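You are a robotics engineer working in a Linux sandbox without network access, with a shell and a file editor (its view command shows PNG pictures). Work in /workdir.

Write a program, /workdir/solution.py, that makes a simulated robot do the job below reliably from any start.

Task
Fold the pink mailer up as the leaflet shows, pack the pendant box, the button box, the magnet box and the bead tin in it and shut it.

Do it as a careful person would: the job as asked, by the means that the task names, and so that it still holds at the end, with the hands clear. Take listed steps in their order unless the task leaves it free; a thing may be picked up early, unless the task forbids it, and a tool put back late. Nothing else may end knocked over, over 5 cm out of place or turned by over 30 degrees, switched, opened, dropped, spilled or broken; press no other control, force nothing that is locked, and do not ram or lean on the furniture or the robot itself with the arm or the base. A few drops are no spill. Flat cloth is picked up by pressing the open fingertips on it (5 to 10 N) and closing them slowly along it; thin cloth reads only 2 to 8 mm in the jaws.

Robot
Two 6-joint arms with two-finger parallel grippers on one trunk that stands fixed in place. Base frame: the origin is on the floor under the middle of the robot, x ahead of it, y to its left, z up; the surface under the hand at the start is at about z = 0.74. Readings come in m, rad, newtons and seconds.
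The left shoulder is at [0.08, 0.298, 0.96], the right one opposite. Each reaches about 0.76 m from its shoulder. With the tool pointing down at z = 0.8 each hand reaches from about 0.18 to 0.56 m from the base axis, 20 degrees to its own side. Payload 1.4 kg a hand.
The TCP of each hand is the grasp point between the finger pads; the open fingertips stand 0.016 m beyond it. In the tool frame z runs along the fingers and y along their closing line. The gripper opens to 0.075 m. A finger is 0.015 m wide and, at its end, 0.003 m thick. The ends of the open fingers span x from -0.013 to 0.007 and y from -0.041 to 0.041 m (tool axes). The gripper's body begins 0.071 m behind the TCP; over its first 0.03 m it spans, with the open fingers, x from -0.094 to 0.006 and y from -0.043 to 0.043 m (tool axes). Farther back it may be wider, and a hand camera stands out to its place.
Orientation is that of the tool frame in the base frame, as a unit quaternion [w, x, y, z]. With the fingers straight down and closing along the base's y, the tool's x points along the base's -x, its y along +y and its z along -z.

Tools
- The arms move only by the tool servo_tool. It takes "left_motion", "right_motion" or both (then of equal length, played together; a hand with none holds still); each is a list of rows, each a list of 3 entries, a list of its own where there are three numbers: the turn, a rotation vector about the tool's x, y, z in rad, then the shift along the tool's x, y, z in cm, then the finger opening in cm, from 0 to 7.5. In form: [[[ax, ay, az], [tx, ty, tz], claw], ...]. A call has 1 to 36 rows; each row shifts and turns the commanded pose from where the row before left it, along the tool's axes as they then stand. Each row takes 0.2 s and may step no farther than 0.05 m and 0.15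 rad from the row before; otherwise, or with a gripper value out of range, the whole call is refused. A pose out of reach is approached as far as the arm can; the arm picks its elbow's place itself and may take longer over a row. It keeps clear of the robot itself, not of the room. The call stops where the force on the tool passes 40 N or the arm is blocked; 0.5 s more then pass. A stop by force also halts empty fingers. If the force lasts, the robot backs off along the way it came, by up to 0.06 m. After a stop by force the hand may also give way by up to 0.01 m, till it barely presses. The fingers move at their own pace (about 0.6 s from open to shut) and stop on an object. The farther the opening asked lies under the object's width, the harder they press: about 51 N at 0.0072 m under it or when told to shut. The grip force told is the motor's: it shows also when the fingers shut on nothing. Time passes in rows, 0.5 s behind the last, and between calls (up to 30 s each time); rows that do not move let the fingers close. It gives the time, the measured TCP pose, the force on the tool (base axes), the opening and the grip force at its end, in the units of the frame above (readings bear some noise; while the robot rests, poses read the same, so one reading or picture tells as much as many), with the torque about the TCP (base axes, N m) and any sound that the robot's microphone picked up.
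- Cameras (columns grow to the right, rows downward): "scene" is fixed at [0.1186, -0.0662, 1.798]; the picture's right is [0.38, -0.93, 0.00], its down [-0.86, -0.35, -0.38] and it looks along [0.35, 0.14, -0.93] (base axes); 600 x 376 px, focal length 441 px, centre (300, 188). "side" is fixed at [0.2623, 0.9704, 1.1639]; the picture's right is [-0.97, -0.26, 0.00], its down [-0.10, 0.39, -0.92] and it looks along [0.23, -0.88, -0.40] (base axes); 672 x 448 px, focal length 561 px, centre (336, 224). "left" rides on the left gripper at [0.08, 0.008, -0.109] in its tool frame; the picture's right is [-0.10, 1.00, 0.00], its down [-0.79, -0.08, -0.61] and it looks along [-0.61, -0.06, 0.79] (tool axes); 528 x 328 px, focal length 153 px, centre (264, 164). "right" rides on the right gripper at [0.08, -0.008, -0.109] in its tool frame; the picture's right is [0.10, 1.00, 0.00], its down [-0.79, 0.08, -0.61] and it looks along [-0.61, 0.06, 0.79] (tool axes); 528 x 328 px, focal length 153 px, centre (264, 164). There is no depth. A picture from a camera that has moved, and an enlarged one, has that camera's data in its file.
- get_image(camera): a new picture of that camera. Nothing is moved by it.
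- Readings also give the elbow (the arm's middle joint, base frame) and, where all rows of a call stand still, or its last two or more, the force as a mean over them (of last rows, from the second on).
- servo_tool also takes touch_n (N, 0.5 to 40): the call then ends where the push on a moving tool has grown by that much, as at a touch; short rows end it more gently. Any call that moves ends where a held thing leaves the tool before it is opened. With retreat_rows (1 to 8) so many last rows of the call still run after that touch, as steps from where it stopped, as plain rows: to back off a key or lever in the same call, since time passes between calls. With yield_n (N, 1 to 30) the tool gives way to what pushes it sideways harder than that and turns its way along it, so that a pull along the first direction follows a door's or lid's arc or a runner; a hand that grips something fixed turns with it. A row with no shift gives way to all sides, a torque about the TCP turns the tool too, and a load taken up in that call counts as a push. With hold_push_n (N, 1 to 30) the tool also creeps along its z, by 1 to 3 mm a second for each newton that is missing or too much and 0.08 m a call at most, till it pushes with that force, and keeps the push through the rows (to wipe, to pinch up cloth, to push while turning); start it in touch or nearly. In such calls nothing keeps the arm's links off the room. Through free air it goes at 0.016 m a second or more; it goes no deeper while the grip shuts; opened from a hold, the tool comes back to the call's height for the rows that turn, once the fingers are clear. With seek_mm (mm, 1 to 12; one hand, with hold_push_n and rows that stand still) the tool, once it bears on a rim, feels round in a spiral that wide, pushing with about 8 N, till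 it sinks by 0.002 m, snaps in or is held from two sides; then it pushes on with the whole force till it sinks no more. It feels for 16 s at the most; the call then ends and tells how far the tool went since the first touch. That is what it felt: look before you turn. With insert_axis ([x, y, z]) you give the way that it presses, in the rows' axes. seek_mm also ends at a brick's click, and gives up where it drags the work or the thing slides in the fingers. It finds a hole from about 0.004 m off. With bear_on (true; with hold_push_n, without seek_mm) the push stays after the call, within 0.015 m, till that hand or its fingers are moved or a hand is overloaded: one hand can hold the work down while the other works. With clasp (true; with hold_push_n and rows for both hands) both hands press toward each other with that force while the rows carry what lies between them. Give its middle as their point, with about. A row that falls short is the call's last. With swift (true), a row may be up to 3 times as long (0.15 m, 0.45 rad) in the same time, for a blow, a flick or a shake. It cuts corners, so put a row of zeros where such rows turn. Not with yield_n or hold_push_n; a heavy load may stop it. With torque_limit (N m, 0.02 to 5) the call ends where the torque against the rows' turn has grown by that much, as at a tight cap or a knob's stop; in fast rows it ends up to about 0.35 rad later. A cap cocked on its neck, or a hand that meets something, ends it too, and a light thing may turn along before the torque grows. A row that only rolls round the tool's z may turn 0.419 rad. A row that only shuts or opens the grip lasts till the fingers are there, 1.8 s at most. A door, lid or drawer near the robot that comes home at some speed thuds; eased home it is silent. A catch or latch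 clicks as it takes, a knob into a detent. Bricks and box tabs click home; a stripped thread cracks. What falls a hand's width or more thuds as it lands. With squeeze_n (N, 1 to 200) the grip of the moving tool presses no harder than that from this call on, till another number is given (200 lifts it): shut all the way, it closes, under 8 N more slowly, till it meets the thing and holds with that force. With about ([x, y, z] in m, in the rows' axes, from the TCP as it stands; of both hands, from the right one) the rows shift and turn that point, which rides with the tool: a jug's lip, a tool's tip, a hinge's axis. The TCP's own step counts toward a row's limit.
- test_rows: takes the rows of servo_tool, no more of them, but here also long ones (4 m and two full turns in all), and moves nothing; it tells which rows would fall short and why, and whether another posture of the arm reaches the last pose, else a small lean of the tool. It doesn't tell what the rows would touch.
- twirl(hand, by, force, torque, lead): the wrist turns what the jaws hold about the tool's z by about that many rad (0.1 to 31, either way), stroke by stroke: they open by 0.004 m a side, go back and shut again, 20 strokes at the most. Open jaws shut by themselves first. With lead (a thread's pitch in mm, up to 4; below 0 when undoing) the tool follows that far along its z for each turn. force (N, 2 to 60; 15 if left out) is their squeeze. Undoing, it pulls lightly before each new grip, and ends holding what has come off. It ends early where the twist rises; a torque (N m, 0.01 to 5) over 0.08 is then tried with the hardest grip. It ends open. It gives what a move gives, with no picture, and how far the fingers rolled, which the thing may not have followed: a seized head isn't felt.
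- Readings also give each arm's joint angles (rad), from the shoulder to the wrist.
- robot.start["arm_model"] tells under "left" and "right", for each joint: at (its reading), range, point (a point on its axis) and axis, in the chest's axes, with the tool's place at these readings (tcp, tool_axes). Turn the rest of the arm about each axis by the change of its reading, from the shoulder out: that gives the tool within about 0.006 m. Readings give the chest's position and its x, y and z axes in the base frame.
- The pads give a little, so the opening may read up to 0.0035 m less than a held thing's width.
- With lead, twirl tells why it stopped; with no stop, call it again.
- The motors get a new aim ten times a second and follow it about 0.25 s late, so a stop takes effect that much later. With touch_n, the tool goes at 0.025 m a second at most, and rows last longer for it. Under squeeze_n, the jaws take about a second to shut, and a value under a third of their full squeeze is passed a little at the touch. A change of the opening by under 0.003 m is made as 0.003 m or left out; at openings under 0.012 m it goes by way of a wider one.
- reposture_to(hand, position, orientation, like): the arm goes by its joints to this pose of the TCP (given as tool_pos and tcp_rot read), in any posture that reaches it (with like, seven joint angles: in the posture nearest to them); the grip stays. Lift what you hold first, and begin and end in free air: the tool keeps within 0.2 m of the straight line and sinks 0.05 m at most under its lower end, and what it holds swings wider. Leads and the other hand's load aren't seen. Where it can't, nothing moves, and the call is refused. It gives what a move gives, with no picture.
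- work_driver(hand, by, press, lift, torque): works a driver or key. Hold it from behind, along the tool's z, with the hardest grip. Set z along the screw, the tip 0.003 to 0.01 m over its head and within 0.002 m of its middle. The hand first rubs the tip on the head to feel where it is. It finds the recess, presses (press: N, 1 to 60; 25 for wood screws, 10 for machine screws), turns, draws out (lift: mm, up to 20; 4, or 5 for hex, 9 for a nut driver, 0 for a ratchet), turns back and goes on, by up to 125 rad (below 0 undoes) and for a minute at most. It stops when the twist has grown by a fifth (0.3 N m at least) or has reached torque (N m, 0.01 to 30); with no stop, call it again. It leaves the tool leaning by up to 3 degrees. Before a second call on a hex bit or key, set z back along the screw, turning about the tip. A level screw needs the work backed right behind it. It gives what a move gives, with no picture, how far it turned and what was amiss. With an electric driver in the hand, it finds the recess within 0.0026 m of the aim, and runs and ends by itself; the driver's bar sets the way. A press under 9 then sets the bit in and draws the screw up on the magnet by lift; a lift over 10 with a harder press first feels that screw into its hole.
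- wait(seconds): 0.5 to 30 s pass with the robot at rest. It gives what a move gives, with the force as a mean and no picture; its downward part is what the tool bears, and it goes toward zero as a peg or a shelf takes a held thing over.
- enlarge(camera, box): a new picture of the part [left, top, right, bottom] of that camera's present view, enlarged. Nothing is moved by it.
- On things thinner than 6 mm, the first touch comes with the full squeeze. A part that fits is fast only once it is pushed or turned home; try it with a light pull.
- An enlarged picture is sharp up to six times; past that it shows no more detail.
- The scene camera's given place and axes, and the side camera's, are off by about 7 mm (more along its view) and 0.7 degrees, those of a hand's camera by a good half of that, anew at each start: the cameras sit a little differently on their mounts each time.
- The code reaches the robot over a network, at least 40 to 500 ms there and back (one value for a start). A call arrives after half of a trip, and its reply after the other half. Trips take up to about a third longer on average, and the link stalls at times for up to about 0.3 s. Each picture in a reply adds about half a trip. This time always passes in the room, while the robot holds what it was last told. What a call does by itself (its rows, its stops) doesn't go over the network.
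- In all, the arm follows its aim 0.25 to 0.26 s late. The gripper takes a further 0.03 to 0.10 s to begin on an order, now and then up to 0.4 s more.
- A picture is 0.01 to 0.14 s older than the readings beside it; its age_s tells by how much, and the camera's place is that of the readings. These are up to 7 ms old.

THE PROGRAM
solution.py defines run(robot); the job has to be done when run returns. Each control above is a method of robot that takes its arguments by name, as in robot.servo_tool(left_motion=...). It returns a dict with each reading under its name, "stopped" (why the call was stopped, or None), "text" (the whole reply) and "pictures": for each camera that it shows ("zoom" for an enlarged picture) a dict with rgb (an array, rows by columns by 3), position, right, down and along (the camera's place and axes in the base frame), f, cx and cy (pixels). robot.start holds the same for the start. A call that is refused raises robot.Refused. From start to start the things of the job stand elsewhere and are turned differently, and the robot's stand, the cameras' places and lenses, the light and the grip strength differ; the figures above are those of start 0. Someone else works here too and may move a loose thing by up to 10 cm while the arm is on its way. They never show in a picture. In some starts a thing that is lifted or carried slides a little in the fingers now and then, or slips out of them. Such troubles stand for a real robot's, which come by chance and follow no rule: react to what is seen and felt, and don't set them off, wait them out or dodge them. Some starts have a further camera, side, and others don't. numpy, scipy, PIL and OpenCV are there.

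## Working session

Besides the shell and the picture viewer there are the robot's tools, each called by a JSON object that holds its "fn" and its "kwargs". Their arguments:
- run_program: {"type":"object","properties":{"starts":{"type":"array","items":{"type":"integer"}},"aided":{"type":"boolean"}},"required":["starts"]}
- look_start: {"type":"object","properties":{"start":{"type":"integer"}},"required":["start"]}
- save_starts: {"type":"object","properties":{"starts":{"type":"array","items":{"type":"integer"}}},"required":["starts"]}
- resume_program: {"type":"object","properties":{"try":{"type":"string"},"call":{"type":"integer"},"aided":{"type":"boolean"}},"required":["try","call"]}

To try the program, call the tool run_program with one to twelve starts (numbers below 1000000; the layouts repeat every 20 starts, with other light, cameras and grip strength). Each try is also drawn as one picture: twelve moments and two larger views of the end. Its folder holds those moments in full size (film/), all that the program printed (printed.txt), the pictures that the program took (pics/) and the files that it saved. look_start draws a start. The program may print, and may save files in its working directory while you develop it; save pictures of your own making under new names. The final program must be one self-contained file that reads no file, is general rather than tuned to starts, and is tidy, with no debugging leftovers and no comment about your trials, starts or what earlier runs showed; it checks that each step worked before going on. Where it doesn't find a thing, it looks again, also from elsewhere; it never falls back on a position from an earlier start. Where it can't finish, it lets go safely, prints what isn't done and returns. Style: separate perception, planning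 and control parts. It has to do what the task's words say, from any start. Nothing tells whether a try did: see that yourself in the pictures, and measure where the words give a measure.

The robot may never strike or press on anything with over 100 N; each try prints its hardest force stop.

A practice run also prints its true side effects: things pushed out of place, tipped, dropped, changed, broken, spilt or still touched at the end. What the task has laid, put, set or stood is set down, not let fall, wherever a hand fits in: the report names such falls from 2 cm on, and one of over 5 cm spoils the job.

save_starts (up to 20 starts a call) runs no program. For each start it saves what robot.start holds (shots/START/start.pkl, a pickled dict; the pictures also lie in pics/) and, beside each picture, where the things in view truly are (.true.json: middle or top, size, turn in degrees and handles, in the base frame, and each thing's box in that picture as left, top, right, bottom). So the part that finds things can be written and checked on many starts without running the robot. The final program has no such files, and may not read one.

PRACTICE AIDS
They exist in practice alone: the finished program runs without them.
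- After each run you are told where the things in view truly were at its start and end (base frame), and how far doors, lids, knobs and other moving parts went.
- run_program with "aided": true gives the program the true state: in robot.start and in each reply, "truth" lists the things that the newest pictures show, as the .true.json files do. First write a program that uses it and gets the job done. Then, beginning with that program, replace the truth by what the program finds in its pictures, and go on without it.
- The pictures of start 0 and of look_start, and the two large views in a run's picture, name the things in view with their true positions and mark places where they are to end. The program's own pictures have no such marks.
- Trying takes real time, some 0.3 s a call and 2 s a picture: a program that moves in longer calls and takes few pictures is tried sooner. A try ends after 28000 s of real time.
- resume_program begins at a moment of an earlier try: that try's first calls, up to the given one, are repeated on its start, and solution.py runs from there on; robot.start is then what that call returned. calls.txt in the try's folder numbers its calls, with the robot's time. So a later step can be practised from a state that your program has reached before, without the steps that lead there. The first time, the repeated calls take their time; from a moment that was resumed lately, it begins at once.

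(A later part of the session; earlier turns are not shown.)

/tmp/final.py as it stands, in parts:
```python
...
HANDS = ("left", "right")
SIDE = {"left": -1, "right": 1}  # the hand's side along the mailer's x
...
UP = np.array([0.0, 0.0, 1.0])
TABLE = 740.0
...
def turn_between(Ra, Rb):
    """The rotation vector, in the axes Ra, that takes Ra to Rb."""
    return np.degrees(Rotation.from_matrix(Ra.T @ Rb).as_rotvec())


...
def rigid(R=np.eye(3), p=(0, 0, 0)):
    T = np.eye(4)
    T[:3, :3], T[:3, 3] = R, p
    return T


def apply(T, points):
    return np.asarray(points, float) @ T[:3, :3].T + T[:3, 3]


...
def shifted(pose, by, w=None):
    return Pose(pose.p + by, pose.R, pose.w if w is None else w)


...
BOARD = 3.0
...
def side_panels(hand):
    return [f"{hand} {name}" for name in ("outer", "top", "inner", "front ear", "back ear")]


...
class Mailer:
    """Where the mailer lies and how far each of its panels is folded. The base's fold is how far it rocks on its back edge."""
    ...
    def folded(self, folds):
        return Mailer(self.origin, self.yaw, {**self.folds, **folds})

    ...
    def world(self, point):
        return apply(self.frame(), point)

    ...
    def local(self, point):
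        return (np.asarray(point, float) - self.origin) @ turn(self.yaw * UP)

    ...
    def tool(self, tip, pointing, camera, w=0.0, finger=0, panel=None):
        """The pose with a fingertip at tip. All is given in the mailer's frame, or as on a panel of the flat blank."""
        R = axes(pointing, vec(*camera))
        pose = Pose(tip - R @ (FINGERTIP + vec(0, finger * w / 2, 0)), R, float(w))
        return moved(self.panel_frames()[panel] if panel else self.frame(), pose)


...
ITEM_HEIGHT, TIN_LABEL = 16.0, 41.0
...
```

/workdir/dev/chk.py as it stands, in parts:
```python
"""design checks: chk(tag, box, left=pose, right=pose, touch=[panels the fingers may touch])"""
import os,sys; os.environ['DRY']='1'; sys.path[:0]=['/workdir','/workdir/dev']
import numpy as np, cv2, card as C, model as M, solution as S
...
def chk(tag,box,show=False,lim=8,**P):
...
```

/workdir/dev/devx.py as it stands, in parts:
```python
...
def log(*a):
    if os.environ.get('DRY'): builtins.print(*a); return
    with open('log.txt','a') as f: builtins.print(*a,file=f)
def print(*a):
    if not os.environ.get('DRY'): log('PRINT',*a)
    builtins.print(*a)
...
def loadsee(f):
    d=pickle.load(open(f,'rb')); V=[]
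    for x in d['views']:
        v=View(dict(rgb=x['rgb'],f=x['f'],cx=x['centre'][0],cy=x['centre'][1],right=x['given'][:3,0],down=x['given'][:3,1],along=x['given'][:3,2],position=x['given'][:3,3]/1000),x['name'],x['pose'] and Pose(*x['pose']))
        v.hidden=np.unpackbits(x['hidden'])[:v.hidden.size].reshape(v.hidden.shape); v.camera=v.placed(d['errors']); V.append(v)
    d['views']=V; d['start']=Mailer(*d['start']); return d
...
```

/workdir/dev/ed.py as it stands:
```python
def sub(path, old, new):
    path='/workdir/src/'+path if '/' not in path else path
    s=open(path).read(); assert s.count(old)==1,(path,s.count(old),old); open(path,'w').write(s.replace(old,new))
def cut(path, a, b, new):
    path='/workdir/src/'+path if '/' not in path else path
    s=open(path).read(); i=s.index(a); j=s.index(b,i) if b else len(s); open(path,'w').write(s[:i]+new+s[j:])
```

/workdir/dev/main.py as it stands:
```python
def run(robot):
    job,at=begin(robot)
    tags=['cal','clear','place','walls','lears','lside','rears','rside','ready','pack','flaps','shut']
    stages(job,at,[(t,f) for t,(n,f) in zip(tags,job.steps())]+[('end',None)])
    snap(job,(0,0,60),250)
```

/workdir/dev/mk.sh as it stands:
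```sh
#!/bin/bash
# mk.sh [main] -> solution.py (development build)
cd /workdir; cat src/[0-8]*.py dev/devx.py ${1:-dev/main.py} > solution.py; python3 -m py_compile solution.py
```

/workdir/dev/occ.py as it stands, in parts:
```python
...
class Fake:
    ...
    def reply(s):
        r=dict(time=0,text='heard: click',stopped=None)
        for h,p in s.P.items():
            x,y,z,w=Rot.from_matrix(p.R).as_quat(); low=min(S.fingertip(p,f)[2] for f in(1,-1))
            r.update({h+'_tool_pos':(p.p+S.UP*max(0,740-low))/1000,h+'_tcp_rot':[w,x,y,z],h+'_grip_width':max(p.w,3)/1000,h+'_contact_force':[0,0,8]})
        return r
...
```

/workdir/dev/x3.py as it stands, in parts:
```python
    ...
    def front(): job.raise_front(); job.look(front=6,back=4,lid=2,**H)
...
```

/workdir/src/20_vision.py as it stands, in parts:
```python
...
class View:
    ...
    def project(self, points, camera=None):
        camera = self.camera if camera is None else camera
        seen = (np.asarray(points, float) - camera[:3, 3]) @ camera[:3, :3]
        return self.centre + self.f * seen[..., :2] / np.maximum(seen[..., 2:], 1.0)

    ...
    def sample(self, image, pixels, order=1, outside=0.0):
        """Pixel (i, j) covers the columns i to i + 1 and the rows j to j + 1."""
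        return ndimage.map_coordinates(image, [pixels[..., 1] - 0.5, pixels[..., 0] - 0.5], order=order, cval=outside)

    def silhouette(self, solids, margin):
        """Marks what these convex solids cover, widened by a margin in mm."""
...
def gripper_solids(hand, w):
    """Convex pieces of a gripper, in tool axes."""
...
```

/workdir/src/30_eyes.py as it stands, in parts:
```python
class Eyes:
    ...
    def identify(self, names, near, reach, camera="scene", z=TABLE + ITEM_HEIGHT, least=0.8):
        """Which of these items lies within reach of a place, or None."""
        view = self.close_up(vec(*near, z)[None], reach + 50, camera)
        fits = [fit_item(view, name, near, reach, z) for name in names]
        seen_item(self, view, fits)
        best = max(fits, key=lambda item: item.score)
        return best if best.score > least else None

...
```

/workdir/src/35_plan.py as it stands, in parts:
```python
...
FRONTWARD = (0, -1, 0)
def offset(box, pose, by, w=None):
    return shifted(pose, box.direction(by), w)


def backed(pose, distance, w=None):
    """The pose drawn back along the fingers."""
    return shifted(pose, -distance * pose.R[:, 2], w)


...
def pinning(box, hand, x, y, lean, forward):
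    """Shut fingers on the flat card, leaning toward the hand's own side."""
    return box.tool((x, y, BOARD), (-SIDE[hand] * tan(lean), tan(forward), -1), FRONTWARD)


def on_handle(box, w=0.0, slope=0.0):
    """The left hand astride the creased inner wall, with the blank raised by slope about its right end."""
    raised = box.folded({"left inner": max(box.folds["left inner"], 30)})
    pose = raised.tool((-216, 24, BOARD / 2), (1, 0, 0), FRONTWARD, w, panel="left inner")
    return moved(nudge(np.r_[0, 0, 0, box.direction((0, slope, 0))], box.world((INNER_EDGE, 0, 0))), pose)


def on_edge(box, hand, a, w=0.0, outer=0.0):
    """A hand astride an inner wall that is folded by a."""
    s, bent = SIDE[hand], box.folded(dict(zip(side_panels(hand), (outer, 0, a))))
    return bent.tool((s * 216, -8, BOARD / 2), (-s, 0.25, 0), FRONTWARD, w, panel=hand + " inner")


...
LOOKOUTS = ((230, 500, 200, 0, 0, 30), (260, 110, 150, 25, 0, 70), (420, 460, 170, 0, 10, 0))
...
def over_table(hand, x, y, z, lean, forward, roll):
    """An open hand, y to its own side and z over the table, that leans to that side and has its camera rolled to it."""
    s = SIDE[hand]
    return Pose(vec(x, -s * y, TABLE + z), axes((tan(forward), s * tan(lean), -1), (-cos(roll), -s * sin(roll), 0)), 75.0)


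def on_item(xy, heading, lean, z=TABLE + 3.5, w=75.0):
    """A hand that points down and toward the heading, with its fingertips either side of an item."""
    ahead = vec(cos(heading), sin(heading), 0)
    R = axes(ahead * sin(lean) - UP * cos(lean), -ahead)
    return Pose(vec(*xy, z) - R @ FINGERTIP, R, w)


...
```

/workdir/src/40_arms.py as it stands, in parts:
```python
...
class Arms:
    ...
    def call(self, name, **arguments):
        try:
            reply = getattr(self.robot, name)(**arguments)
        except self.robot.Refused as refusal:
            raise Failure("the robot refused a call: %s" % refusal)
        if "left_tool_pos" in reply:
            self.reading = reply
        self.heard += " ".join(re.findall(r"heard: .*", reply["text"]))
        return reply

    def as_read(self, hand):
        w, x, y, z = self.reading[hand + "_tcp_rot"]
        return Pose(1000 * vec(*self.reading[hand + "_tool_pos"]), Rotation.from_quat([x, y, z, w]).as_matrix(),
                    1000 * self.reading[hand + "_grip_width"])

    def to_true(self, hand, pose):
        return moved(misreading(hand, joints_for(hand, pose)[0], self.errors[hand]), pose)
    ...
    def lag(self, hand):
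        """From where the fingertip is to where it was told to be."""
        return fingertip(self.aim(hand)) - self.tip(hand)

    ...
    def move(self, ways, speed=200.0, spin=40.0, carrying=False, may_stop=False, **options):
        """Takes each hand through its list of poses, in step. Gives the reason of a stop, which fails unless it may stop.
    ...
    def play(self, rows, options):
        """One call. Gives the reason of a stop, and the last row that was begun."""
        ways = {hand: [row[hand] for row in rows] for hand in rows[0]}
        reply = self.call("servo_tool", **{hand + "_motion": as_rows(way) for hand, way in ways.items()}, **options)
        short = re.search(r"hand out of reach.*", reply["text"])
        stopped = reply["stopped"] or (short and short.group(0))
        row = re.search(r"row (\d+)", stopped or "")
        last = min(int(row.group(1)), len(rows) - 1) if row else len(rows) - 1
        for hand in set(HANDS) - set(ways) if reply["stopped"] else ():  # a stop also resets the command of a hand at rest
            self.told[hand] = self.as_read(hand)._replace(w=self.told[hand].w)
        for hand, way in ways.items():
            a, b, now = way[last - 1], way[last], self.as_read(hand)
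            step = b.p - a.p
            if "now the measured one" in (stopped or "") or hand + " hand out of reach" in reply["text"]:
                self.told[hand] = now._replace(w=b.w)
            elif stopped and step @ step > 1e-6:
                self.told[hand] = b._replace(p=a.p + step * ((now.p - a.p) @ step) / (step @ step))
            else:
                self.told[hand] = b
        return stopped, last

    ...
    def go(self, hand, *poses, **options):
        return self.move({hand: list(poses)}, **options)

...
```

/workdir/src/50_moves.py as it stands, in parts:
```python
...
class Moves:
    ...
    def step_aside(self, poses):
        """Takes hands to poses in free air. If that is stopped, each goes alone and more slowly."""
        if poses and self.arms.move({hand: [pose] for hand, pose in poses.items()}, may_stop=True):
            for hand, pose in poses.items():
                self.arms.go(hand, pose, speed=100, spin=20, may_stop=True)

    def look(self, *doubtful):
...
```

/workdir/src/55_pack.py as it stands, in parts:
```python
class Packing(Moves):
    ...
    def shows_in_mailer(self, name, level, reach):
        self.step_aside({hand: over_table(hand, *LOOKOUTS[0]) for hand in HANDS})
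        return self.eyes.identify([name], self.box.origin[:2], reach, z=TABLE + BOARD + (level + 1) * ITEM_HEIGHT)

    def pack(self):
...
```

```bash
cd /workdir && sed -n '/checkpoint rside/,/checkpoint ready/p' runs/086_start79/log.txt | cut -c1-175 | grep -v "withdrew\|^   w " | head -110
```

```text
== checkpoint rside call 446 t618
== checkpoint rside-creaseouter446 call 446 t618
448 t622 gripped |r 205,-13,32 lag 1,1,1 F 1,1,0 w2 |box 2,0,2 -1 t0 | 
450 t629 outer creased |r 97,-13,134 lag -10,3,-1 F 2,0,2 w2 |l -75,13,39 lag 5,-1,0 F -1,-1,3 w9 |box 3,-1,2 -1 t0 | RI=28
453 t632 let go |r 173,-27,184 lag 0,1,1 F 0,0,-1 w36 |box 2,0,2 -1 t0 | RI=31
   see 456 (436,7,-90.9) sc 0.82 miss [1.2 0.7] -0.3 LT=90/94 RO=37/0
== checkpoint rside-lockside456 call 456 t634
458 t639 scoop |r 124,-12,39 lag 1,1,-1 F 1,1,1 w62 |l -76,12,39 lag 5,0,0 F -2,0,1 w9 |box 2,0,2 -0 t0 | RT=3 RO=80 RFE=91 RI=41
459 t641 scooped |r 82,3,59 lag -9,2,5 F 4,-1,3 w68 |l -74,12,40 lag 13,3,3 F -2,0,3 w9 |box 3,1,2 +1 t0 | LI=87 RI=79 RT=12 RO=90
   [461] stopped in row 3 (right hand): the held thing left the tool; the commanded pose is now the measured one
462 t646 rolled |r 74,17,27 lag 2,-3,-2 F 1,-1,5 w15 att -1.4 told -1.0,32,0 O90.3 T49.4 tab 69.1,5.6 |l -78,13,39 lag 5,1,0 F -1,2,3 w9 |box -1,3,2 +1 t0 | RI=124 RBE=90 RT=4
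463 t647 press (20, 0, 13, 3) |r 80,17,22 lag 12,-6,-4 F -1,-1,3 w12 att 1.6 told 5.1,32,-0 O90.4 T54.6 tab 73.6,4.7 |box 2,2,2 +1 t0 | RI=122 RT=55
464 t648 press (14, 0, 13, 3) |r 81,16,20 lag 12,-6,-7 F -2,-2,14 w12 att 2.0 told 5.1,32,-0 O90.3 T59.0 tab 74.6,4.2 |box 2,2,2 +1 t0 | RI=119 RT=59
465 t649 press (9, 7, 16.5, 4) |r 81,15,16 lag 20,-13,-15 F -3,-5,27 w17 att 3.0 told 7.5,30,-0 O89.6 T71.4 tab 70.0,3.3 |box 3,2,2 +1 t0 | RI=104 RFE=90 RT=71
466 t650 press (9, 7, 0, 1) |r 81,16,17 lag 8,-11,-15 F 1,-4,29 w11 att 1.3 told 2.7,30,0 O89.9 T69.4 tab 74.0,3.2 |box 3,2,2 +1 t0 | RI=108 RT=69
   [467] stopped (right hand): the force on the tool passed its limit at 40 N (the readings are from after the stop); the commanded pose is now the measured one
467 t651 press waited |r 80,17,20 lag 9,-13,-18 F 1,-2,9 w9 att 1.1 told 2.7,30,0 O90.0 T68.3 tab 76.9,3.2 |box 3,2,2 +1 t0 | RI=112
468 t652 press (9, 7, 0, 6) |r 82,18,20 lag 27,-17,-19 F 1,-2,7 w9 att 4.0 told 10.7,30,-0 O90.3 T69.3 tab 76.8,3.1 |box 2,3,2 +2 t0 | 
469 t653 press (9, 7, 13.5, 6) |r 84,19,20 lag 25,-18,-19 F -4,-2,8 w13 att 5.0 told 10.7,30,-0 O90.0 T68.9 tab 76.9,3.1 |box 3,3,2 +2 t0 | 
471 t656 press (9, 7, 0, 1) |r 81,19,21 lag 8,-14,-19 F -2,-1,8 w9 att 1.3 told 2.7,30,0 O90.0 T68.6 tab 76.9,3.2 |box 3,3,2 +1 t0 | 
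472 t658 press waited |r 81,19,21 lag 8,-14,-19 F -2,-1,7 w9 att 1.4 told 2.7,30,0 O90.0 T68.5 tab 76.9,3.2 |box 3,3,2 +1 t0 | 
473 t659 press (9, 7, 0, 6) |r 82,19,21 lag 28,-18,-20 F 2,-3,6 w9 att 3.8 told 10.7,30,-0 O90.3 T69.8 tab 76.9,3.0 |box 3,3,2 +2 t1 | 
474 t660 press (9, 7, 13.5, 6) |r 84,19,20 lag 25,-18,-19 F -2,-2,5 w14 att 4.9 told 10.7,30,-0 O90.0 T68.7 tab 76.9,3.2 |box 3,3,2 +1 t0 | 
476 t663 press (20, 0, 13, 3) |r 83,19,31 lag 9,-9,-13 F -1,0,-2 w14 att 3.2 told 5.1,32,-0 O90.1 T61.6 tab 73.1,4.0 |box 6,3,4 +1 t1 | RI=115 RT=62
477 t664 press (14, 0, 13, 3) |r 83,20,29 lag 10,-10,-16 F -1,-1,1 w14 att 3.2 told 5.1,32,-0 O90.1 T61.1 tab 73.0,4.1 |box 6,3,3 +1 t1 | 
478 t665 press (9, 4, 16.5, 4) |r 86,19,22 lag 14,-14,-18 F 0,-2,5 w17 att 4.3 told 7.2,31,-0 O90.3 T61.0 tab 76.7,4.0 |box 4,2,2 +1 t0 | RI=119
479 t666 press (9, 4, 0, 1) |r 81,19,22 lag 6,-11,-17 F -1,1,4 w9 att 1.3 told 2.3,31,-0 O90.3 T63.0 tab 76.9,3.8 |box 4,2,2 +1 t0 | RI=117
480 t668 press waited |r 81,19,21 lag 6,-11,-17 F 0,0,5 w8 att 1.3 told 2.3,31,-0 O90.3 T62.8 tab 76.9,3.8 |box 4,2,1 +1 t0 | 
481 t670 press (9, 4, 0, 6) |r 82,21,23 lag 26,-17,-19 F 1,-1,5 w9 att 4.0 told 10.5,30,-0 O90.3 T64.2 tab 76.9,3.6 |box 3,3,3 +1 t1 | RT=64
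482 t671 press (9, 4, 13.5, 6) |r 86,19,22 lag 22,-15,-18 F -1,-1,3 w14 att 5.6 told 10.5,30,-0 O90.2 T63.1 tab 76.7,3.8 |box 5,2,2 +1 t0 | 
484 t673 press (9, 4, 0, 1) |r 82,19,22 lag 5,-11,-17 F 1,0,7 w8 att 1.6 told 2.3,31,-0 O90.3 T60.6 tab 76.9,4.0 |box 5,2,2 +1 t0 | RI=119 RT=61
485 t675 press waited |r 82,19,22 lag 5,-11,-17 F -1,0,6 w8 att 1.5 told 2.3,31,-0 O90.3 T60.6 tab 77.0,4.0 |box 5,2,2 +1 t0 | 
486 t677 press (9, 4, 0, 6) |r 82,20,23 lag 26,-16,-19 F 0,-2,6 w9 att 4.0 told 10.5,30,-0 O90.3 T62.0 tab 76.9,3.9 |box 4,3,2 +1 t1 | 
487 t677 press (9, 4, 13.5, 6) |r 85,19,21 lag 22,-15,-17 F -2,0,4 w14 att 4.8 told 10.5,30,-0 O90.3 T61.5 tab 76.8,3.9 |box 4,2,2 +1 t0 | 
489 t680 press (20, 0, 13, 3) |r 84,19,32 lag 9,-9,-14 F 0,-1,0 w14 att 3.2 told 5.1,32,-0 O90.2 T59.4 tab 73.3,4.2 |box 7,2,4 +1 t1 | 
490 t681 press (14, 0, 13, 3) |r 83,21,29 lag 10,-10,-17 F -1,-1,1 w14 att 3.0 told 5.1,32,-0 O90.1 T58.9 tab 72.1,4.4 |box 7,2,3 +1 t1 | RI=117 RT=59
491 t682 press (9, 12, 16.5, 4) |r 86,17,20 lag 18,-20,-22 F -1,-3,11 w17 att 4.4 told 8.0,29,0 O89.9 T69.4 tab 74.7,3.1 |box 6,1,2 +1 t0 | RI=109 RT=69
492 t683 press (9, 12, 0, 1) |r 83,17,20 lag 10,-18,-22 F 1,-2,9 w9 att 1.9 told 3.3,29,0 O90.1 T73.2 tab 76.8,2.7 |box 5,1,1 +1 t0 | RI=107 RT=73
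493 t685 press waited |r 83,17,20 lag 10,-18,-22 F 0,-1,11 w9 att 1.9 told 3.3,29,0 O90.2 T73.2 tab 77.0,2.6 |box 5,1,1 +1 t0 | 
494 t686 press (9, 12, 0, 6) |r 85,18,19 lag 27,-22,-22 F 3,-3,10 w10 att 4.3 told 11.1,29,0 O90.3 T73.9 tab 76.8,2.6 |box 5,1,1 +1 t0 | 
495 t688 press (9, 12, 13.5, 6) |r 86,19,20 lag 26,-23,-22 F -4,0,8 w13 att 5.6 told 11.1,29,0 O89.8 T74.8 tab 76.6,2.5 |box 5,1,2 +1 t0 | RI=105 RT=75
497 t690 press (9, 12, 0, 1) |r 83,18,20 lag 10,-19,-22 F -1,1,11 w9 att 1.9 told 3.3,29,0 O89.8 T75.3 tab 76.9,2.4 |box 5,1,2 +1 t0 | 
498 t692 press waited |r 83,19,20 lag 10,-20,-22 F -1,1,9 w9 att 1.8 told 3.3,29,0 O89.9 T75.3 tab 76.9,2.4 |box 5,1,2 +1 t0 | 
499 t694 press (9, 12, 0, 6) |r 84,19,20 lag 28,-23,-22 F 2,-2,9 w9 att 4.4 told 11.1,29,0 O90.3 T76.1 tab 76.9,2.3 |box 5,1,2 +1 t0 | 
500 t694 press (9, 12, 13.5, 6) |r 86,18,19 lag 26,-22,-22 F -4,0,9 w13 att 5.2 told 11.1,29,0 O89.8 T75.4 tab 76.9,2.4 |box 5,1,2 +1 t0 | 
502 t698 press (22, 0, 16, 0) |r 77,20,35 lag 3,-7,-13 F 0,-1,-2 w16 att -0.6 told -0.0,32,-0 O89.8 T61.4 tab 67.2,4.7 |box 4,2,2 +1 t0 | RI=111 RT=61
PRINT Drawing back: the tab of the right wall did not click home
   see 512 (436,3,-90.5) sc 0.72 miss [ 1.5 -0. ] 0.2 RO=52/51 RT=38/42 RI=78/73
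== checkpoint rside-lockside512 call 512 t707
514 t714 gripped |l -81,12,39 lag 2,0,-1 F -2,-1,1 w9 |box -2,1,2 +0 t0 | LI=89
   see 517 (436,6,-90.6) sc 0.75 miss [1.4 0.3] 0.3 RT=38/42 RI=78/73
519 t720 scoop |r 117,-2,53 lag 6,-7,-15 F 0,2,0 w62 |l -75,12,39 lag 5,1,0 F -1,-1,0 w9 |box 3,0,2 -1 t0 | RO=56
520 t722 scooped |r 80,10,70 lag -7,-5,-7 F 4,-1,-1 w68 |l -74,13,41 lag 14,1,2 F -4,0,-2 w9 |box 3,4,4 +0 t1 | RO=90
522 t726 rolled |r 71,24,42 lag 4,-10,-17 F 0,-1,2 w17 att -2.0 told -1.0,32,0 O89.6 T59.5 tab 63.2,5.6 |l -79,11,40 lag 7,-1,-1 F 0,2,-2 w9 |box -1,3,2 +1 t0 | RI=110 RT=60
523 t727 press (20, 0, 13, 3) |r 81,22,35 lag 11,-12,-16 F 2,-2,2 w13 att 2.5 told 5.1,32,-0 O90.2 T62.5 tab 76.2,3.8 |box 2,2,2 +1 t0 | RI=117 RT=62
524 t728 press (14, 0, 13, 3) |r 81,23,29 lag 11,-12,-17 F 0,0,2 w13 att 2.5 told 5.1,32,-0 O90.2 T62.5 tab 75.8,3.8 |box 2,2,2 +1 t0 | 
525 t728 press (9, 7, 16.5, 4) |r 85,19,21 lag 16,-17,-20 F -2,0,5 w17 att 3.9 told 7.5,30,-0 O90.1 T66.0 tab 76.8,3.5 |box 2,2,2 +0 t0 | RI=114 RT=66
526 t729 press (9, 7, 0, 1) |r 81,19,21 lag 8,-14,-19 F 1,-1,5 w9 att 1.0 told 2.6,30,-0 O90.1 T70.7 tab 76.9,2.9 |box 3,1,2 +0 t0 | RI=109 RT=71
527 t732 press waited |r 81,19,21 lag 8,-14,-19 F 0,0,4 w9 att 1.0 told 2.6,30,-0 O90.1 T70.7 tab 76.9,2.9 |box 3,1,2 +0 t0 | 
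528 t733 press (9, 7, 0, 6) |r 83,20,21 lag 27,-19,-19 F 2,-3,6 w9 att 4.3 told 10.7,30,-0 O90.3 T71.4 tab 76.7,2.8 |box 3,2,2 +1 t0 | 
529 t734 press (9, 7, 13.5, 6) |r 85,19,20 lag 24,-18,-19 F -2,0,5 w14 att 5.0 told 10.7,30,-0 O90.0 T70.9 tab 76.9,2.9 |box 3,1,2 +0 t0 | 
531 t736 press (9, 7, 0, 1) |r 81,18,21 lag 8,-14,-19 F 1,0,7 w9 att 1.5 told 2.6,30,-0 O90.0 T69.4 tab 77.0,3.1 |box 4,1,2 +0 t0 | 
532 t738 press waited |r 81,18,21 lag 8,-14,-19 F -1,1,6 w9 att 1.3 told 2.6,30,-0 O90.0 T69.2 tab 77.0,3.1 |box 4,1,2 +0 t0 | 
533 t740 press (9, 7, 0, 6) |r 82,19,22 lag 27,-18,-21 F 1,-2,6 w9 att 4.4 told 10.7,30,-0 O90.3 T70.7 tab 76.8,2.9 |box 4,2,3 +0 t1 | 
534 t740 press (9, 7, 13.5, 6) |r 86,17,20 lag 23,-16,-19 F -1,-2,5 w14 att 5.5 told 10.7,30,-0 O90.0 T70.1 tab 76.8,3.0 |box 5,0,1 +0 t0 | 
536 t743 press (20, 0, 13, 3) |r 84,18,32 lag 8,-8,-14 F 0,-3,-2 w14 att 3.0 told 5.1,32,-0 O89.9 T65.4 tab 72.1,3.7 |box 7,0,3 +0 t1 | RI=111 RT=65
537 t745 press (14, 0, 13, 3) |r 83,20,29 lag 9,-9,-16 F -1,0,1 w12 att 3.2 told 5.1,32,-0 O90.0 T64.7 tab 74.5,3.6 |box 6,0,2 +0 t0 | RI=113
538 t746 press (9, 4, 16.5, 4) |r 86,18,22 lag 13,-12,-18 F -2,0,3 w16 att 4.1 told 7.2,31,-0 O90.1 T64.5 tab 76.0,3.6 |box 5,0,2 +0 t0 | 
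539 t747 press (9, 4, 0, 1) |r 81,19,22 lag 6,-11,-17 F 3,-4,2 w8 att 1.5 told 2.2,31,-0 O90.3 T63.6 tab 77.0,3.7 |box 4,1,2 +0 t0 | RI=116 RT=64
540 t749 press waited |r 81,19,22 lag 6,-11,-18 F 2,-2,2 w8 att 1.4 told 2.2,31,-0 O90.3 T63.5 tab 77.0,3.7 |box 4,1,2 +0 t0 | 
541 t750 press (9, 4, 0, 6) |r 82,20,23 lag 26,-16,-20 F 0,-3,5 w9 att 3.7 told 10.5,30,-0 O90.3 T64.7 tab 76.9,3.6 |box 4,2,3 +0 t1 | 
542 t752 press (9, 4, 13.5, 6) |r 87,18,21 lag 21,-13,-17 F -1,-2,2 w14 att 5.7 told 10.5,30,-0 O90.2 T64.7 tab 76.9,3.6 |box 5,0,2 +0 t0 | 
544 t754 press (9, 4, 0, 1) |r 81,17,22 lag 6,-9,-17 F -2,2,7 w8 att 1.4 told 2.2,31,-0 O90.3 T61.8 tab 76.8,3.9 |box 5,0,2 +0 t0 | RI=118 RT=62
545 t756 press waited |r 81,17,21 lag 6,-9,-17 F -1,1,4 w8 att 1.5 told 2.2,31,-0 O90.3 T61.8 tab 76.9,3.9 |box 5,0,2 +0 t0 | 
546 t758 press (9, 4, 0, 6) |r 82,19,22 lag 26,-15,-18 F 1,-3,6 w9 att 3.9 told 10.5,30,-0 O90.3 T63.7 tab 76.8,3.7 |box 4,1,2 +0 t1 | RI=116 RT=64
547 t759 press (9, 4, 13.5, 6) |r 87,18,22 lag 21,-14,-18 F -1,-1,4 w14 att 5.6 told 10.5,30,-0 O90.2 T64.3 tab 76.9,3.6 |box 5,0,2 +0 t0 | 
549 t762 press (20, 0, 13, 3) |r 84,19,33 lag 8,-8,-15 F -2,0,0 w12 att 3.4 told 5.1,32,-0 O90.1 T62.8 tab 74.7,3.8 |box 7,0,3 +0 t1 | 
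550 t763 press (14, 0, 13, 3) |r 83,20,29 lag 9,-9,-16 F 0,-2,1 w12 att 3.1 told 5.1,32,-0 O90.1 T62.5 tab 74.4,3.9 |box 6,0,2 +0 t0 | 
551 t764 press (9, 12, 16.5, 4) |r 87,15,19 lag 17,-18,-22 F -3,0,8 w16 att 4.3 told 8.0,29,0 O89.8 T78.2 tab 76.3,2.1 |box 5,0,2 +0 t0 | RI=102 RT=78
   [552] heard: click
552 t765 press (9, 12, 0, 1) |r 83,16,19 lag 9,-17,-21 F -1,1,10 w9 att 1.8 told 3.3,29,0 O90.0 T80.4 tab 76.9,1.8 |box 5,0,2 +0 t0 | RI=100 RT=80
553 t767 press waited |r 83,16,19 lag 9,-17,-21 F 0,0,9 w9 att 2.0 told 3.3,29,0 O90.1 T80.4 tab 76.9,1.8 |box 5,0,1 +0 t0 | 
554 t768 press (9, 12, 0, 6) |r 84,17,19 lag 28,-22,-22 F 0,-2,9 w9 att 4.4 told 11.0,29,0 O90.3 T80.8 tab 76.9,1.8 |box 5,1,2 +0 t0 | 
555 t769 press (9, 12, 13.5, 6) |r 86,17,19 lag 25,-21,-21 F -1,-1,8 w14 att 5.3 told 11.1,29,0 O89.8 T80.4 tab 76.9,1.9 |box 5,0,2 +0 t0 | 
557 t772 press (9, 6, 16, 2) |r 81,18,20 lag 11,-13,-18 F -2,-1,4 w17 att 1.8 told 4.1,30,-0 O89.7 T80.3 tab 75.7,1.9 |box 5,0,2 +0 t0 | 
558 t773 pressed home |r 81,18,20 lag 11,-13,-18 F -2,0,2 w17 att 1.8 told 4.1,30,-0 O89.7 T80.3 tab 75.7,1.9 |box 5,0,2 +0 t0 | 
559 t774 eased |r 77,18,35 lag 3,-5,-13 F 0,-1,-2 w17 att -0.3 told -0.0,32,-0 O89.7 T80.2 tab 75.7,1.9 |box 4,2,3 +0 t1 | 
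   see 564 (439,8,-89.8) sc 0.88 miss [ 5.4 -0. ] -0.5 RT=90/80 RI=90/99
== checkpoint ready call 564 t779
```

```bash
cd /workdir && grep -h "^table" runs/08[456]*/log.txt | sort -k3 -n | uniq | head -8; grep -l "stopped (" runs/0[6-8]*/log.txt | wc -l; cat > /tmp/c.py <<'E'
import sys; sys.path.insert(0,'/workdir/dev')
from chk import *
def edge(box,hand,a,w,skew,y):
    s, bent = SIDE[hand], box.folded(dict(zip(side_panels(hand), (0, 0, a))))
    return bent.tool((s * 216, y, BOARD / 2), (-s, skew, 0), FRONTWARD, w, panel=hand + " inner")
for x,skew,y in((335,.25,-8),(308,.25,-8),(308,.1,0),(308,0,8),(295,0,8),(335,0,8),(335,.1,0)):
    box=Mailer((x,0,740),-90).folded({'left inner':20}); print('---',x,skew,y)
    r=edge(box,'left',30,44,skew,y); a=offset(box,r,(-45,0,0)); pin=pinning(box,'right',20,22,16,0)
    chk('high',box,left=shifted(a,70*UP)); chk('aside',box,left=a)
    for t in(30,50,73): chk(t,box.folded({'left inner':t}),left=edge(box,'left',t,3,skew,y),right=pin)
    chk('on handle',box.folded({'left inner':38}),left=shifted(backed(on_handle(box.folded({'left inner':38})),55,44),40*UP))
E
python3 /tmp/c.py
```

```text
table 168.0 628.0
table 156.0 636.0
table 196.0 648.0
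table 152.0 652.0
table 176.0 652.0
table 160.0 656.0
table 180.0 660.0
table 216.0 684.0
1
--- 335 0.25 -8
high |l
aside |l low29 flow4
30 |l low29 LIW:f+=0 |r flow2 B:f-=-0
50 |l LIW:f+=0 |r flow2 B:f-=-0
73 |l LIW:f+=0 |r flow2 B:f-=-0
on handle |l
--- 308 0.25 -8
high |l STAND37
aside |l low29 flow4 STAND37
30 |l low29 STAND37 LIW:f+=0 |r flow2 B:f-=-0
50 |l STAND37 LIW:f-=0 |r flow2 B:f-=-0
73 |l STAND37 LIW:f+=0 |r flow2 B:f-=-0
on handle |l
--- 308 0.1 0
high |l
aside |l flow4
30 |l LIW:f+=0 |r flow2 B:f-=-0
50 |l LIW:f-=0 |r flow2 B:f-=-0
73 |l LIW:f+=0 |r flow2 B:f-=-0
on handle |l
--- 308 0 8
high |l
aside |l flow4
30 |l LIW:f+=0 |r flow2 B:f-=-0
50 |l LIW:f+=0 |r flow2 B:f-=-0
73 |l LIW:f+=0 |r flow2 B:f-=-0
on handle |l
--- 295 0 8
high |l
aside |l flow4
30 |l LIW:f+=0 |r flow2 B:f-=-0
50 |l LIW:f-=0 |r flow2 B:f-=-0
73 |l LIW:f+=0 |r flow2 B:f-=-0
on handle |l
--- 335 0 8
high |l
aside |l flow4
30 |l LIW:f+=0 |r flow2 B:f-=-0
50 |l LIW:f+=0 |r flow2 B:f-=-0
73 |l LIW:f+=0 |r flow2 B:f-=-0
on handle |l
--- 335 0.1 0
high |l
aside |l flow4
30 |l LIW:f-=0 |r flow2 B:f-=-0
50 |l LIW:f-=0 |r flow2 B:f-=-0
73 |l LIW:f-=0 |r flow2 B:f-=-0
on handle |l
```

```bash
cd /workdir && python3 - <<'E'
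import sys; sys.path.insert(0,'dev')
from ed import sub
sub('src/35_plan.py','''    """A hand astride an inner wall that is folded by a."""''','''    """A hand astride an inner wall that is folded by a. The farther off the blank, the more it comes from the front."""''')
sub('src/35_plan.py','''(-s, 0.25, 0), FRONTWARD, w, panel=hand + " inner")''','''(-s, np.interp(box.origin[0], (320, 445), (0, 0.25)), 0), FRONTWARD, w, panel=hand + " inner")''')
sub('src/40_arms.py','''        self.heard += " ".join(re.findall(r"heard: .*", reply["text"]))
        return reply
''','''        self.heard += " ".join(re.findall(r"heard: .*", reply["text"]))
        for hand in re.findall(r"stopped \\((left|right) hand\\).*now the measured one", reply["text"]):  # a hand at rest is stopped too
            self.reset(hand)
        return reply

    def reset(self, hand):
        """Takes the measured pose for the commanded one, as the robot does after a stop."""
        self.told[hand] = self.as_read(hand)._replace(w=self.told[hand].w)
''')
sub('src/40_arms.py','''            self.told[hand] = self.as_read(hand)._replace(w=self.told[hand].w)
        for hand, way in ways.items():''','''            self.reset(hand)
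        for hand, way in ways.items():''')
sub('src/50_moves.py','''        """Takes hands to poses in free air. If that is stopped, each goes alone and more slowly."""
        if poses and self.arms.move({hand: [pose] for hand, pose in poses.items()}, may_stop=True):
            for hand, pose in poses.items():
                self.arms.go(hand, pose, speed=100, spin=20, may_stop=True)
''','''        """Takes hands to poses in free air. One that is stopped, or whose command has gone astray, goes again alone and more slowly."""
        stopped = poses and self.arms.move({hand: [pose] for hand, pose in poses.items()}, may_stop=True)
        for hand, pose in poses.items():
            log("   free %s %.1f %.1f" % (hand, np.linalg.norm(self.arms.lag(hand)), np.linalg.norm(turn_between(self.arms.told[hand].R, self.arms.as_read(hand).R))))
            astray = np.linalg.norm(self.arms.lag(hand)) > 10
            if astray:
                self.arms.reset(hand)
            if stopped or astray:
                self.arms.go(hand, pose, speed=100, spin=20, may_stop=True)
''')
E
dev/mk.sh; for s in 74 77; do echo "#### $s"; sed -n '/checkpoint pack/,/checkpoint flaps /p' runs/086_start$s/log.txt | cut -c1-130 | awk '/item/{ if ($0 ~ /miss/) {split($0,a," "); } n++; if (n>3) next} !/item/{ if(n>3) print "   ("n" items)"; n=0} {print}' | head -70; done
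```

```text
#### 74
== checkpoint pack call 435 t726
   item 438 scene pen (551,437,42) 1.00 0.78 0.60 0.58 miss [2.4 1.3] -1
   item 441 left pen (550,442,42) 0.96 miss [ 3.4 -3.7] -1
444 t740 down |l -443,119,5 lag -1,-1,-1 F 1,-1,3 w75 |box 0,-2,1 -1 t0 | 
445 t742 closed on 46 |l -444,117,5 lag 0,1,0 F 1,-3,3 w45 |box 0,-2,1 -1 t0 | 
446 t747 brought |l 1,-2,102 lag -1,2,0 F -2,-2,0 w45 |box 0,-2,1 -1 t0 | 
448 t749 brought |l 0,0,35 lag 0,2,-1 F 1,0,0 w45 |box 0,-2,2 -1 t1 | 
449 t752 brought |l 0,1,8 lag 0,1,0 F 1,1,1 w45 |box 0,-1,2 -1 t0 | 
450 t753 stowed |l 0,0,9 lag -1,1,0 F 1,1,-1 w58 |box -1,1,2 -1 t0 | 
   item 454 scene pen (409,-5,60) 0.45 miss [ 7.6 10.5] 28
   item 457 scene but (461,383,62) 0.71 1.00 0.46 0.41 miss [1.3 2. ] -1
   item 458 scene mag (433,-376,-42) 0.05 0.33 1.00 0.49 miss [-4.6 -1.3] -0
   (37 items)
515 t811 down |l -384,28,4 lag 0,1,0 F 1,-1,4 w75 |box -1,1,1 -1 t0 | 
516 t813 closed on 44 |l -386,28,4 lag 2,1,0 F 1,1,4 w43 |box -1,1,1 -1 t0 | 
517 t818 brought |l -1,-2,99 lag 1,2,2 F -2,-2,0 w43 |box -1,1,1 -1 t0 | 
519 t820 brought |l 1,0,36 lag 0,2,0 F 0,0,0 w43 |box -1,1,1 -1 t0 | 
520 t822 brought |l 1,1,23 lag 0,1,0 F 1,1,2 w43 |box -1,1,1 -1 t0 | 
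521 t824 stowed |l 1,-1,23 lag 0,1,1 F 0,0,2 w56 |box -1,1,1 -1 t0 | 
   item 525 scene but (418,-12,-25) 0.48 miss [-3.9 17.1] 22
   item 528 scene mag (433,-375,48) 0.03 0.29 1.00 0.49 miss [-4.1 -1.8] -0
   item 529 scene bea (334,-400,0) 0.32 0.35 0.31 1.00 miss [-3.9  1.2]
   (25 items)
574 t873 down |r 380,24,4 lag 1,1,-1 F 0,-1,6 w75 |box -1,1,1 -1 t0 | 
575 t875 closed on 50 |r 382,24,3 lag -1,1,0 F 0,-1,7 w49 |box -1,1,1 -1 t0 | 
576 t880 brought |r 0,0,98 lag 0,0,2 F 1,-2,0 w49 |box -1,1,1 -1 t0 | 
578 t882 brought |r 0,0,51 lag 0,0,0 F 0,0,1 w49 |box -1,1,1 -1 t0 | 
579 t884 brought |r 0,1,40 lag 0,-1,0 F 0,-1,1 w49 |box -1,1,1 -1 t0 | 
580 t885 stowed |r 1,1,39 lag -1,0,0 F -1,0,1 w62 |box -1,1,1 -1 t0 | 
   item 584 scene mag (424,-20,-90) 0.55 miss [-9.5 22.1] -3
   item 587 scene bea (334,-400,0) 0.30 0.36 0.32 1.00 miss [-3.9  1.2]
   item 590 scene bea (335,-400,0) 0.24 0.28 0.31 1.00 miss [-4.   1.2]
   (24 items)
633 t934 down |r 405,-73,4 lag -1,0,0 F 0,-1,4 w75 |box -1,1,1 -1 t0 | 
634 t936 closed on 48 |r 407,-73,4 lag -3,0,0 F -1,-1,8 w46 |box -1,1,1 -1 t0 | 
635 t940 brought |r -1,1,100 lag 1,-1,0 F -2,0,0 w46 |box -1,1,1 -1 t0 | 
638 t944 brought |r 1,0,67 lag -1,-1,1 F 0,0,0 w46 |box -1,1,1 -1 t0 | 
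639 t945 brought |r 0,0,55 lag 0,-1,0 F 0,0,0 w46 |box -1,1,1 -1 t0 | 
640 t947 stowed |r 0,0,54 lag 0,-1,1 F 1,-1,0 w60 |box -1,1,1 -1 t0 | 
   item 644 scene bea (431,17,0) 0.43 miss [-17.5 -14.4]
   item 647 scene bea (493,-18,0) -0.10 -0.25 -0.23 -0.09 miss [-79.7  21. ]
   item 652 scene mag (377,750,-90) 0.66 0.50 0.68 0.56 miss [  38.3 -745.8] -3
   (19 items)
== checkpoint flaps call 681 t984
#### 77
== checkpoint pack call 422 t601
   item 425 scene pen (345,411,-23) 1.00 0.78 0.50 0.47 miss [0.7 1.4] 0
   item 428 left pen (345,409,-24) 0.95 miss [0.2 2.9] 1
430 t610 down |l -402,-86,4 lag -2,0,-1 F 0,0,1 w75 |box 0,-2,1 -0 t0 | 
431 t612 closed on 46 |l -402,-86,3 lag -2,0,0 F 1,0,0 w46 |box 0,-2,1 -0 t0 | 
432 t616 brought |l -1,-1,99 lag 1,1,1 F -2,-2,0 w45 |box 0,-2,1 -0 t0 | 
434 t618 brought |l 1,-1,37 lag 0,3,-2 F 1,1,1 w45 |box -1,-2,2 -0 t1 | 
435 t621 brought |l 2,0,8 lag -2,2,0 F 0,0,-1 w45 |box -1,-1,2 -0 t1 | 
436 t622 stowed |l 4,-1,8 lag -2,1,-1 F 0,0,0 w58 |box -1,1,1 -1 t0 | 
   item 440 scene pen (438,23,88) 0.54 miss [-19.2 -18.8] -1
   item 443 scene but (447,379,-35) 0.91 1.00 0.38 0.42 miss [-0.1  0.7] -1
   item 444 scene bea (497,18,0) -0.02 -0.07 -0.27 0.13 miss [  23.7 -400.7]
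   (36 items)
509 t670 down |l -408,101,5 lag -2,-1,1 F -1,1,1 w75 |box -1,1,1 -1 t0 | LID=-1
510 t672 closed on 44 |l -408,101,4 lag -2,-1,2 F 1,1,0 w44 |box -1,1,1 -1 t0 | 
511 t677 brought |l 2,-1,102 lag -2,1,0 F -3,-2,0 w44 |box -1,1,1 -1 t0 | 
513 t679 brought |l 0,-1,35 lag -2,2,-1 F -1,0,1 w44 |box -1,1,1 -1 t0 | 
514 t681 brought |l 0,0,22 lag -2,1,0 F 0,-1,0 w44 |box -1,1,1 -1 t0 | 
515 t682 stowed |l 2,-2,23 lag -2,1,0 F -1,-1,0 w56 |box -1,1,1 -1 t0 | 
   item 519 scene but (443,26,88) 0.54 miss [-26.2 -20.4] 0
   item 522 scene bea (496,12,0) 0.00 -0.13 -0.25 0.16 miss [  25.2 -394.8]
   item 523 scene bea (496,-6,0) 0.11 -0.09 -0.16 0.18 miss [  25.2 -376.5]
   (26 items)
569 t716 down |r 381,13,5 lag 1,0,-1 F 0,-1,1 w75 |box -1,2,1 -1 t0 | 
570 t719 closed on 50 |r 382,14,4 lag -1,-1,-1 F 0,0,3 w50 |box -1,2,1 -1 t0 | 
571 t723 brought |r 0,0,103 lag 0,0,-1 F 2,-3,0 w50 |box -1,2,1 -1 t0 | 
572 t724 brought |r 1,-1,50 lag -1,1,-1 F 2,-2,0 w50 |box -1,2,1 -1 t0 | 
573 t726 brought |r 0,0,40 lag 0,0,0 F 0,-1,2 w50 |box -1,2,1 -1 t0 | 
574 t727 stowed |r 0,0,40 lag 0,0,0 F 1,0,1 w62 |box -1,2,1 -1 t0 | 
   item 578 scene mag (445,30,-32) 0.27 miss [-31.2 -29.4] 31
   item 581 scene bea (523,-381,0) 0.28 0.33 0.36 1.00 miss [-2.4 -1.4]
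   item 582 scene bea (496,-6,0) 0.12 -0.12 -0.18 0.21 miss [  24.7 -376.5]
   (20 items)
623 t761 down |r 384,116,5 lag 1,0,-1 F 0,0,0 w75 |box -1,2,1 -1 t0 | 
624 t763 closed on 48 |r 386,117,5 lag -1,0,-1 F 1,1,2 w46 |box -1,2,1 -1 t0 | 
625 t768 brought |r 0,0,101 lag 0,0,1 F 3,-2,0 w46 |box -1,2,1 -1 t0 | 
627 t770 brought |r 1,0,68 lag 0,0,-1 F 1,-1,1 w46 |box -1,2,1 -1 t0 | 
628 t771 brought |r 0,1,56 lag 0,-1,0 F 0,0,0 w46 |box -1,2,1 -1 t0 | 
629 t772 stowed |r 0,1,56 lag 0,0,0 F 0,1,0 w61 |box -1,2,1 -1 t0 | 
   item 633 scene bea (412,2,0) 0.63 miss [ 1.8 -0.4]
   item 636 scene bea (496,4,0) 0.13 -0.13 -0.16 0.22 miss [-82.   -2.3]
   item 637 scene bea (497,17,0) -0.05 -0.09 -0.27 0.10 miss [-83.5 -16. ]
   (13 items)
== checkpoint flaps call 664 t797
```

```bash
cd /workdir && cat > /tmp/c.py <<'E'
import sys; sys.path.insert(0,'/workdir/dev')
from chk import *
import pickle
F={'front':89,'back':89}
for h in HANDS: F.update({h+' outer':90,h+' top':90,h+' inner':90,h+' front ear':90,h+' back ear':90})
box=Mailer((415,0,740),-90).folded(F)
d=S.loadsee('runs/086_start74/see_005.pkl'); v=d['views'][2]; rel=np.linalg.inv(rigid(v.pose.R,v.pose.p))@v.given
def vis(pose):
    cam=rigid(pose.R,pose.p)@rel; v.camera=cam; v.hidden[:]=0
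    hid=v.silhouette(gripper_solids('right',pose.w) and [apply(rigid(pose.R,pose.p),p) for p in gripper_solids('right',pose.w)[:8]],3)
    out=[]
    for z in(19,67):
        P=np.array([(x,y,z) for x in np.linspace(-38,38,9) for y in np.linspace(-38,38,9)]); W=box.world(P); c=box.local(cam[:3,3])
        t=(79-z)/(c[2]-z); Q=P+(c-P)*t; ok=(np.abs(Q[:,0])<74)&(np.abs(Q[:,1])<49); px=v.project(W); inside=v.sample(hid,px,0,1)==0
        out.append('%.2f/%.2f'%(ok.mean(),inside.mean()))
    return 'cam %s vis %s'%(np.round(c),out)
for l,w in(((360,75,150,0,0,60),75),((380,40,160,0,-10,50),75),((385,60,160,0,-10,70),75),((385,20,170,0,-15,60),75),((390,0,170,-10,-10,70),75),((380,-20,170,-10,-10,70),0),((385,-30,170,0,-10,80),0),((385,-40,150,0,0,80),0),((380,-50,150,0,0,80),0)):
    p=over_table('right',*l)._replace(w=w); chk((l,w),box,right=p,lim=25); print('     ',vis(p))
E
python3 /tmp/c.py
```

```text
((360, 75, 150, 0, 0, 60), 75) |r TF:tool=25
      cam [148. -88. 259.] vis ['0.89/0.99', '1.00/0.96']
((380, 40, 160, 0, -10, 50), 75) |r IK-1(J4) L:f-=11 TF:f-=-11 L:tool=36 TF:tool=-9
      cam [107. -60. 275.] vis ['1.00/0.94', '1.00/0.93']
((385, 60, 160, 0, -10, 70), 75) |r IK3(J4) TF:f-=-8 L:tool=37 TF:tool=-1
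      cam [138. -30. 271.] vis ['1.00/0.90', '1.00/0.85']
((385, 20, 170, 0, -15, 60), 75) |r IK-20(J4) TF:f-=-10 L:tool=34 TF:tool=-7
      cam [ 94. -33. 284.] vis ['1.00/0.88', '1.00/0.83']
((390, 0, 170, -10, -10, 70), 75) |r IK-21(J4) TF:f-=8 L:tool=31 TF:tool=17
      cam [ 58. -24. 293.] vis ['1.00/0.94', '1.00/0.89']
((380, -20, 170, -10, -10, 70), 0) |r IK-20(J4) TF:tool=31
      cam [ 38. -34. 293.] vis ['1.00/1.00', '1.00/0.99']
((385, -30, 170, 0, -10, 80), 0) |r IK-15(J4) TF:tool=31
      cam [ 50. -17. 279.] vis ['1.00/1.00', '1.00/1.00']
((385, -40, 150, 0, 0, 80), 0) |r IK-7(J4) TF:tool=33
      cam [ 40. -36. 259.] vis ['1.00/1.00', '1.00/1.00']
((380, -50, 150, 0, 0, 80), 0) |r IK-7(J4)
      cam [ 30. -41. 259.] vis ['1.00/1.00', '1.00/1.00']
```

```bash
cd /workdir && sed -i 's/^for l,w in(.*$/for l,w in(((365,75,150,0,0,60),0),((370,60,150,0,5,70),0),((375,60,140,0,5,70),0),((375,50,140,0,8,75),0),((375,40,130,0,8,75),0),((375,50,140,8,8,75),0),((375,70,140,-8,8,75),0)):/' /tmp/c.py; python3 /tmp/c.py
```

```text
((365, 75, 150, 0, 0, 60), 0) |r TF:tool=20
      cam [148. -83. 259.] vis ['0.89/0.51', '1.00/0.21']
((370, 60, 150, 0, 5, 70), 0) |r TF:tool=32
      cam [138. -74. 257.] vis ['1.00/0.72', '1.00/0.46']
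((375, 60, 140, 0, 5, 70), 0) |r TF:tool=27
      cam [138. -69. 247.] vis ['1.00/0.67', '1.00/0.40']
((375, 50, 140, 0, 8, 75), 0) |r
      cam [130. -68. 246.] vis ['1.00/0.78', '1.00/0.56']
((375, 40, 130, 0, 8, 75), 0) |r
      cam [120. -68. 236.] vis ['1.00/0.81', '1.00/0.62']
((375, 50, 140, 8, 8, 75), 0) |r
      cam [144. -67. 234.] vis ['1.00/0.94', '1.00/0.72']
((375, 70, 140, -8, 8, 75), 0) |r TF:tool=36
      cam [134. -70. 256.] vis ['1.00/0.32', '1.00/0.20']
```

```bash
cd /workdir && sed -i 's/^for l,w in(.*$/for l,w in(((360,70,150,0,0,65),75),((360,70,145,0,0,70),75),((362,65,145,0,3,70),75),((360,60,150,-5,0,65),75),((365,85,150,-8,3,70),75),((365,95,150,-12,3,70),75)):/' /tmp/c.py; python3 /tmp/c.py
```

```text
((360, 70, 150, 0, 0, 65), 75) |r TF:tool=30
      cam [146. -82. 259.] vis ['1.00/0.95', '1.00/0.90']
((360, 70, 145, 0, 0, 70), 75) |r TF:tool=36
      cam [148. -75. 254.] vis ['1.00/0.89', '1.00/0.80']
((362, 65, 145, 0, 3, 70), 75) |r
      cam [143. -79. 253.] vis ['1.00/0.95', '1.00/0.85']
((360, 60, 150, -5, 0, 65), 75) |r TF:tool=30
      cam [126. -82. 265.] vis ['1.00/0.95', '1.00/0.88']
((365, 85, 150, -8, 3, 70), 75) |r TF:tool=34
      cam [147. -76. 268.] vis ['1.00/1.00', '1.00/0.98']
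((365, 95, 150, -12, 3, 70), 75) |r TF:j4=29
      cam [149. -77. 272.] vis ['1.00/1.00', '1.00/1.00']
```

```bash
cd /workdir && python3 - <<'E'
import sys; sys.path.insert(0,'dev')
from ed import sub
sub('src/35_plan.py','''def on_item(''','''def peering_in(box):
    """The right hand before the upright lid, where its camera sees the mailer's floor between the open fingers."""
    return over_table("right", box.origin[0] - 50, 85 - box.origin[1], 150, -8, 3, 70)


def on_item(''')
sub('src/55_pack.py','''        self.step_aside({hand: over_table(hand, *LOOKOUTS[0]) for hand in HANDS})
        return self.eyes.identify([name], self.box.origin[:2], reach, z=TABLE + BOARD + (level + 1) * ITEM_HEIGHT)
''','''        """Whether the scene camera, or else the right hand's, shows the item at its level of the stack."""
        middle, top = self.box.origin[:2], TABLE + BOARD + (level + 1) * ITEM_HEIGHT
        aside = {hand: over_table(hand, *LOOKOUTS[0]) for hand in HANDS}
        self.step_aside(aside)
        shown = self.eyes.identify([name], middle, reach, "scene", top)
        if not shown:
            self.step_aside({"right": peering_in(self.box)})
            shown = self.eyes.identify([name], middle, reach, "right", top, least=0.65)
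            self.step_aside(aside)
        return bool(shown)
''')
E
dev/mk.sh; echo 086 > dev/from; echo flaps > dev/stop; ls runs/086_start74/ck_*pack* runs/086_start77/ck_*pack* runs/086_start79/ck_*lockside*
```

```text
runs/086_start74/ck_435_pack_t726.20.pkl
runs/086_start77/ck_422_pack_t600.80.pkl
runs/086_start79/ck_378_lside-lockside378_t514.30.pkl
runs/086_start79/ck_456_rside-lockside456_t633.60.pkl
runs/086_start79/ck_512_rside-lockside512_t707.20.pkl
```

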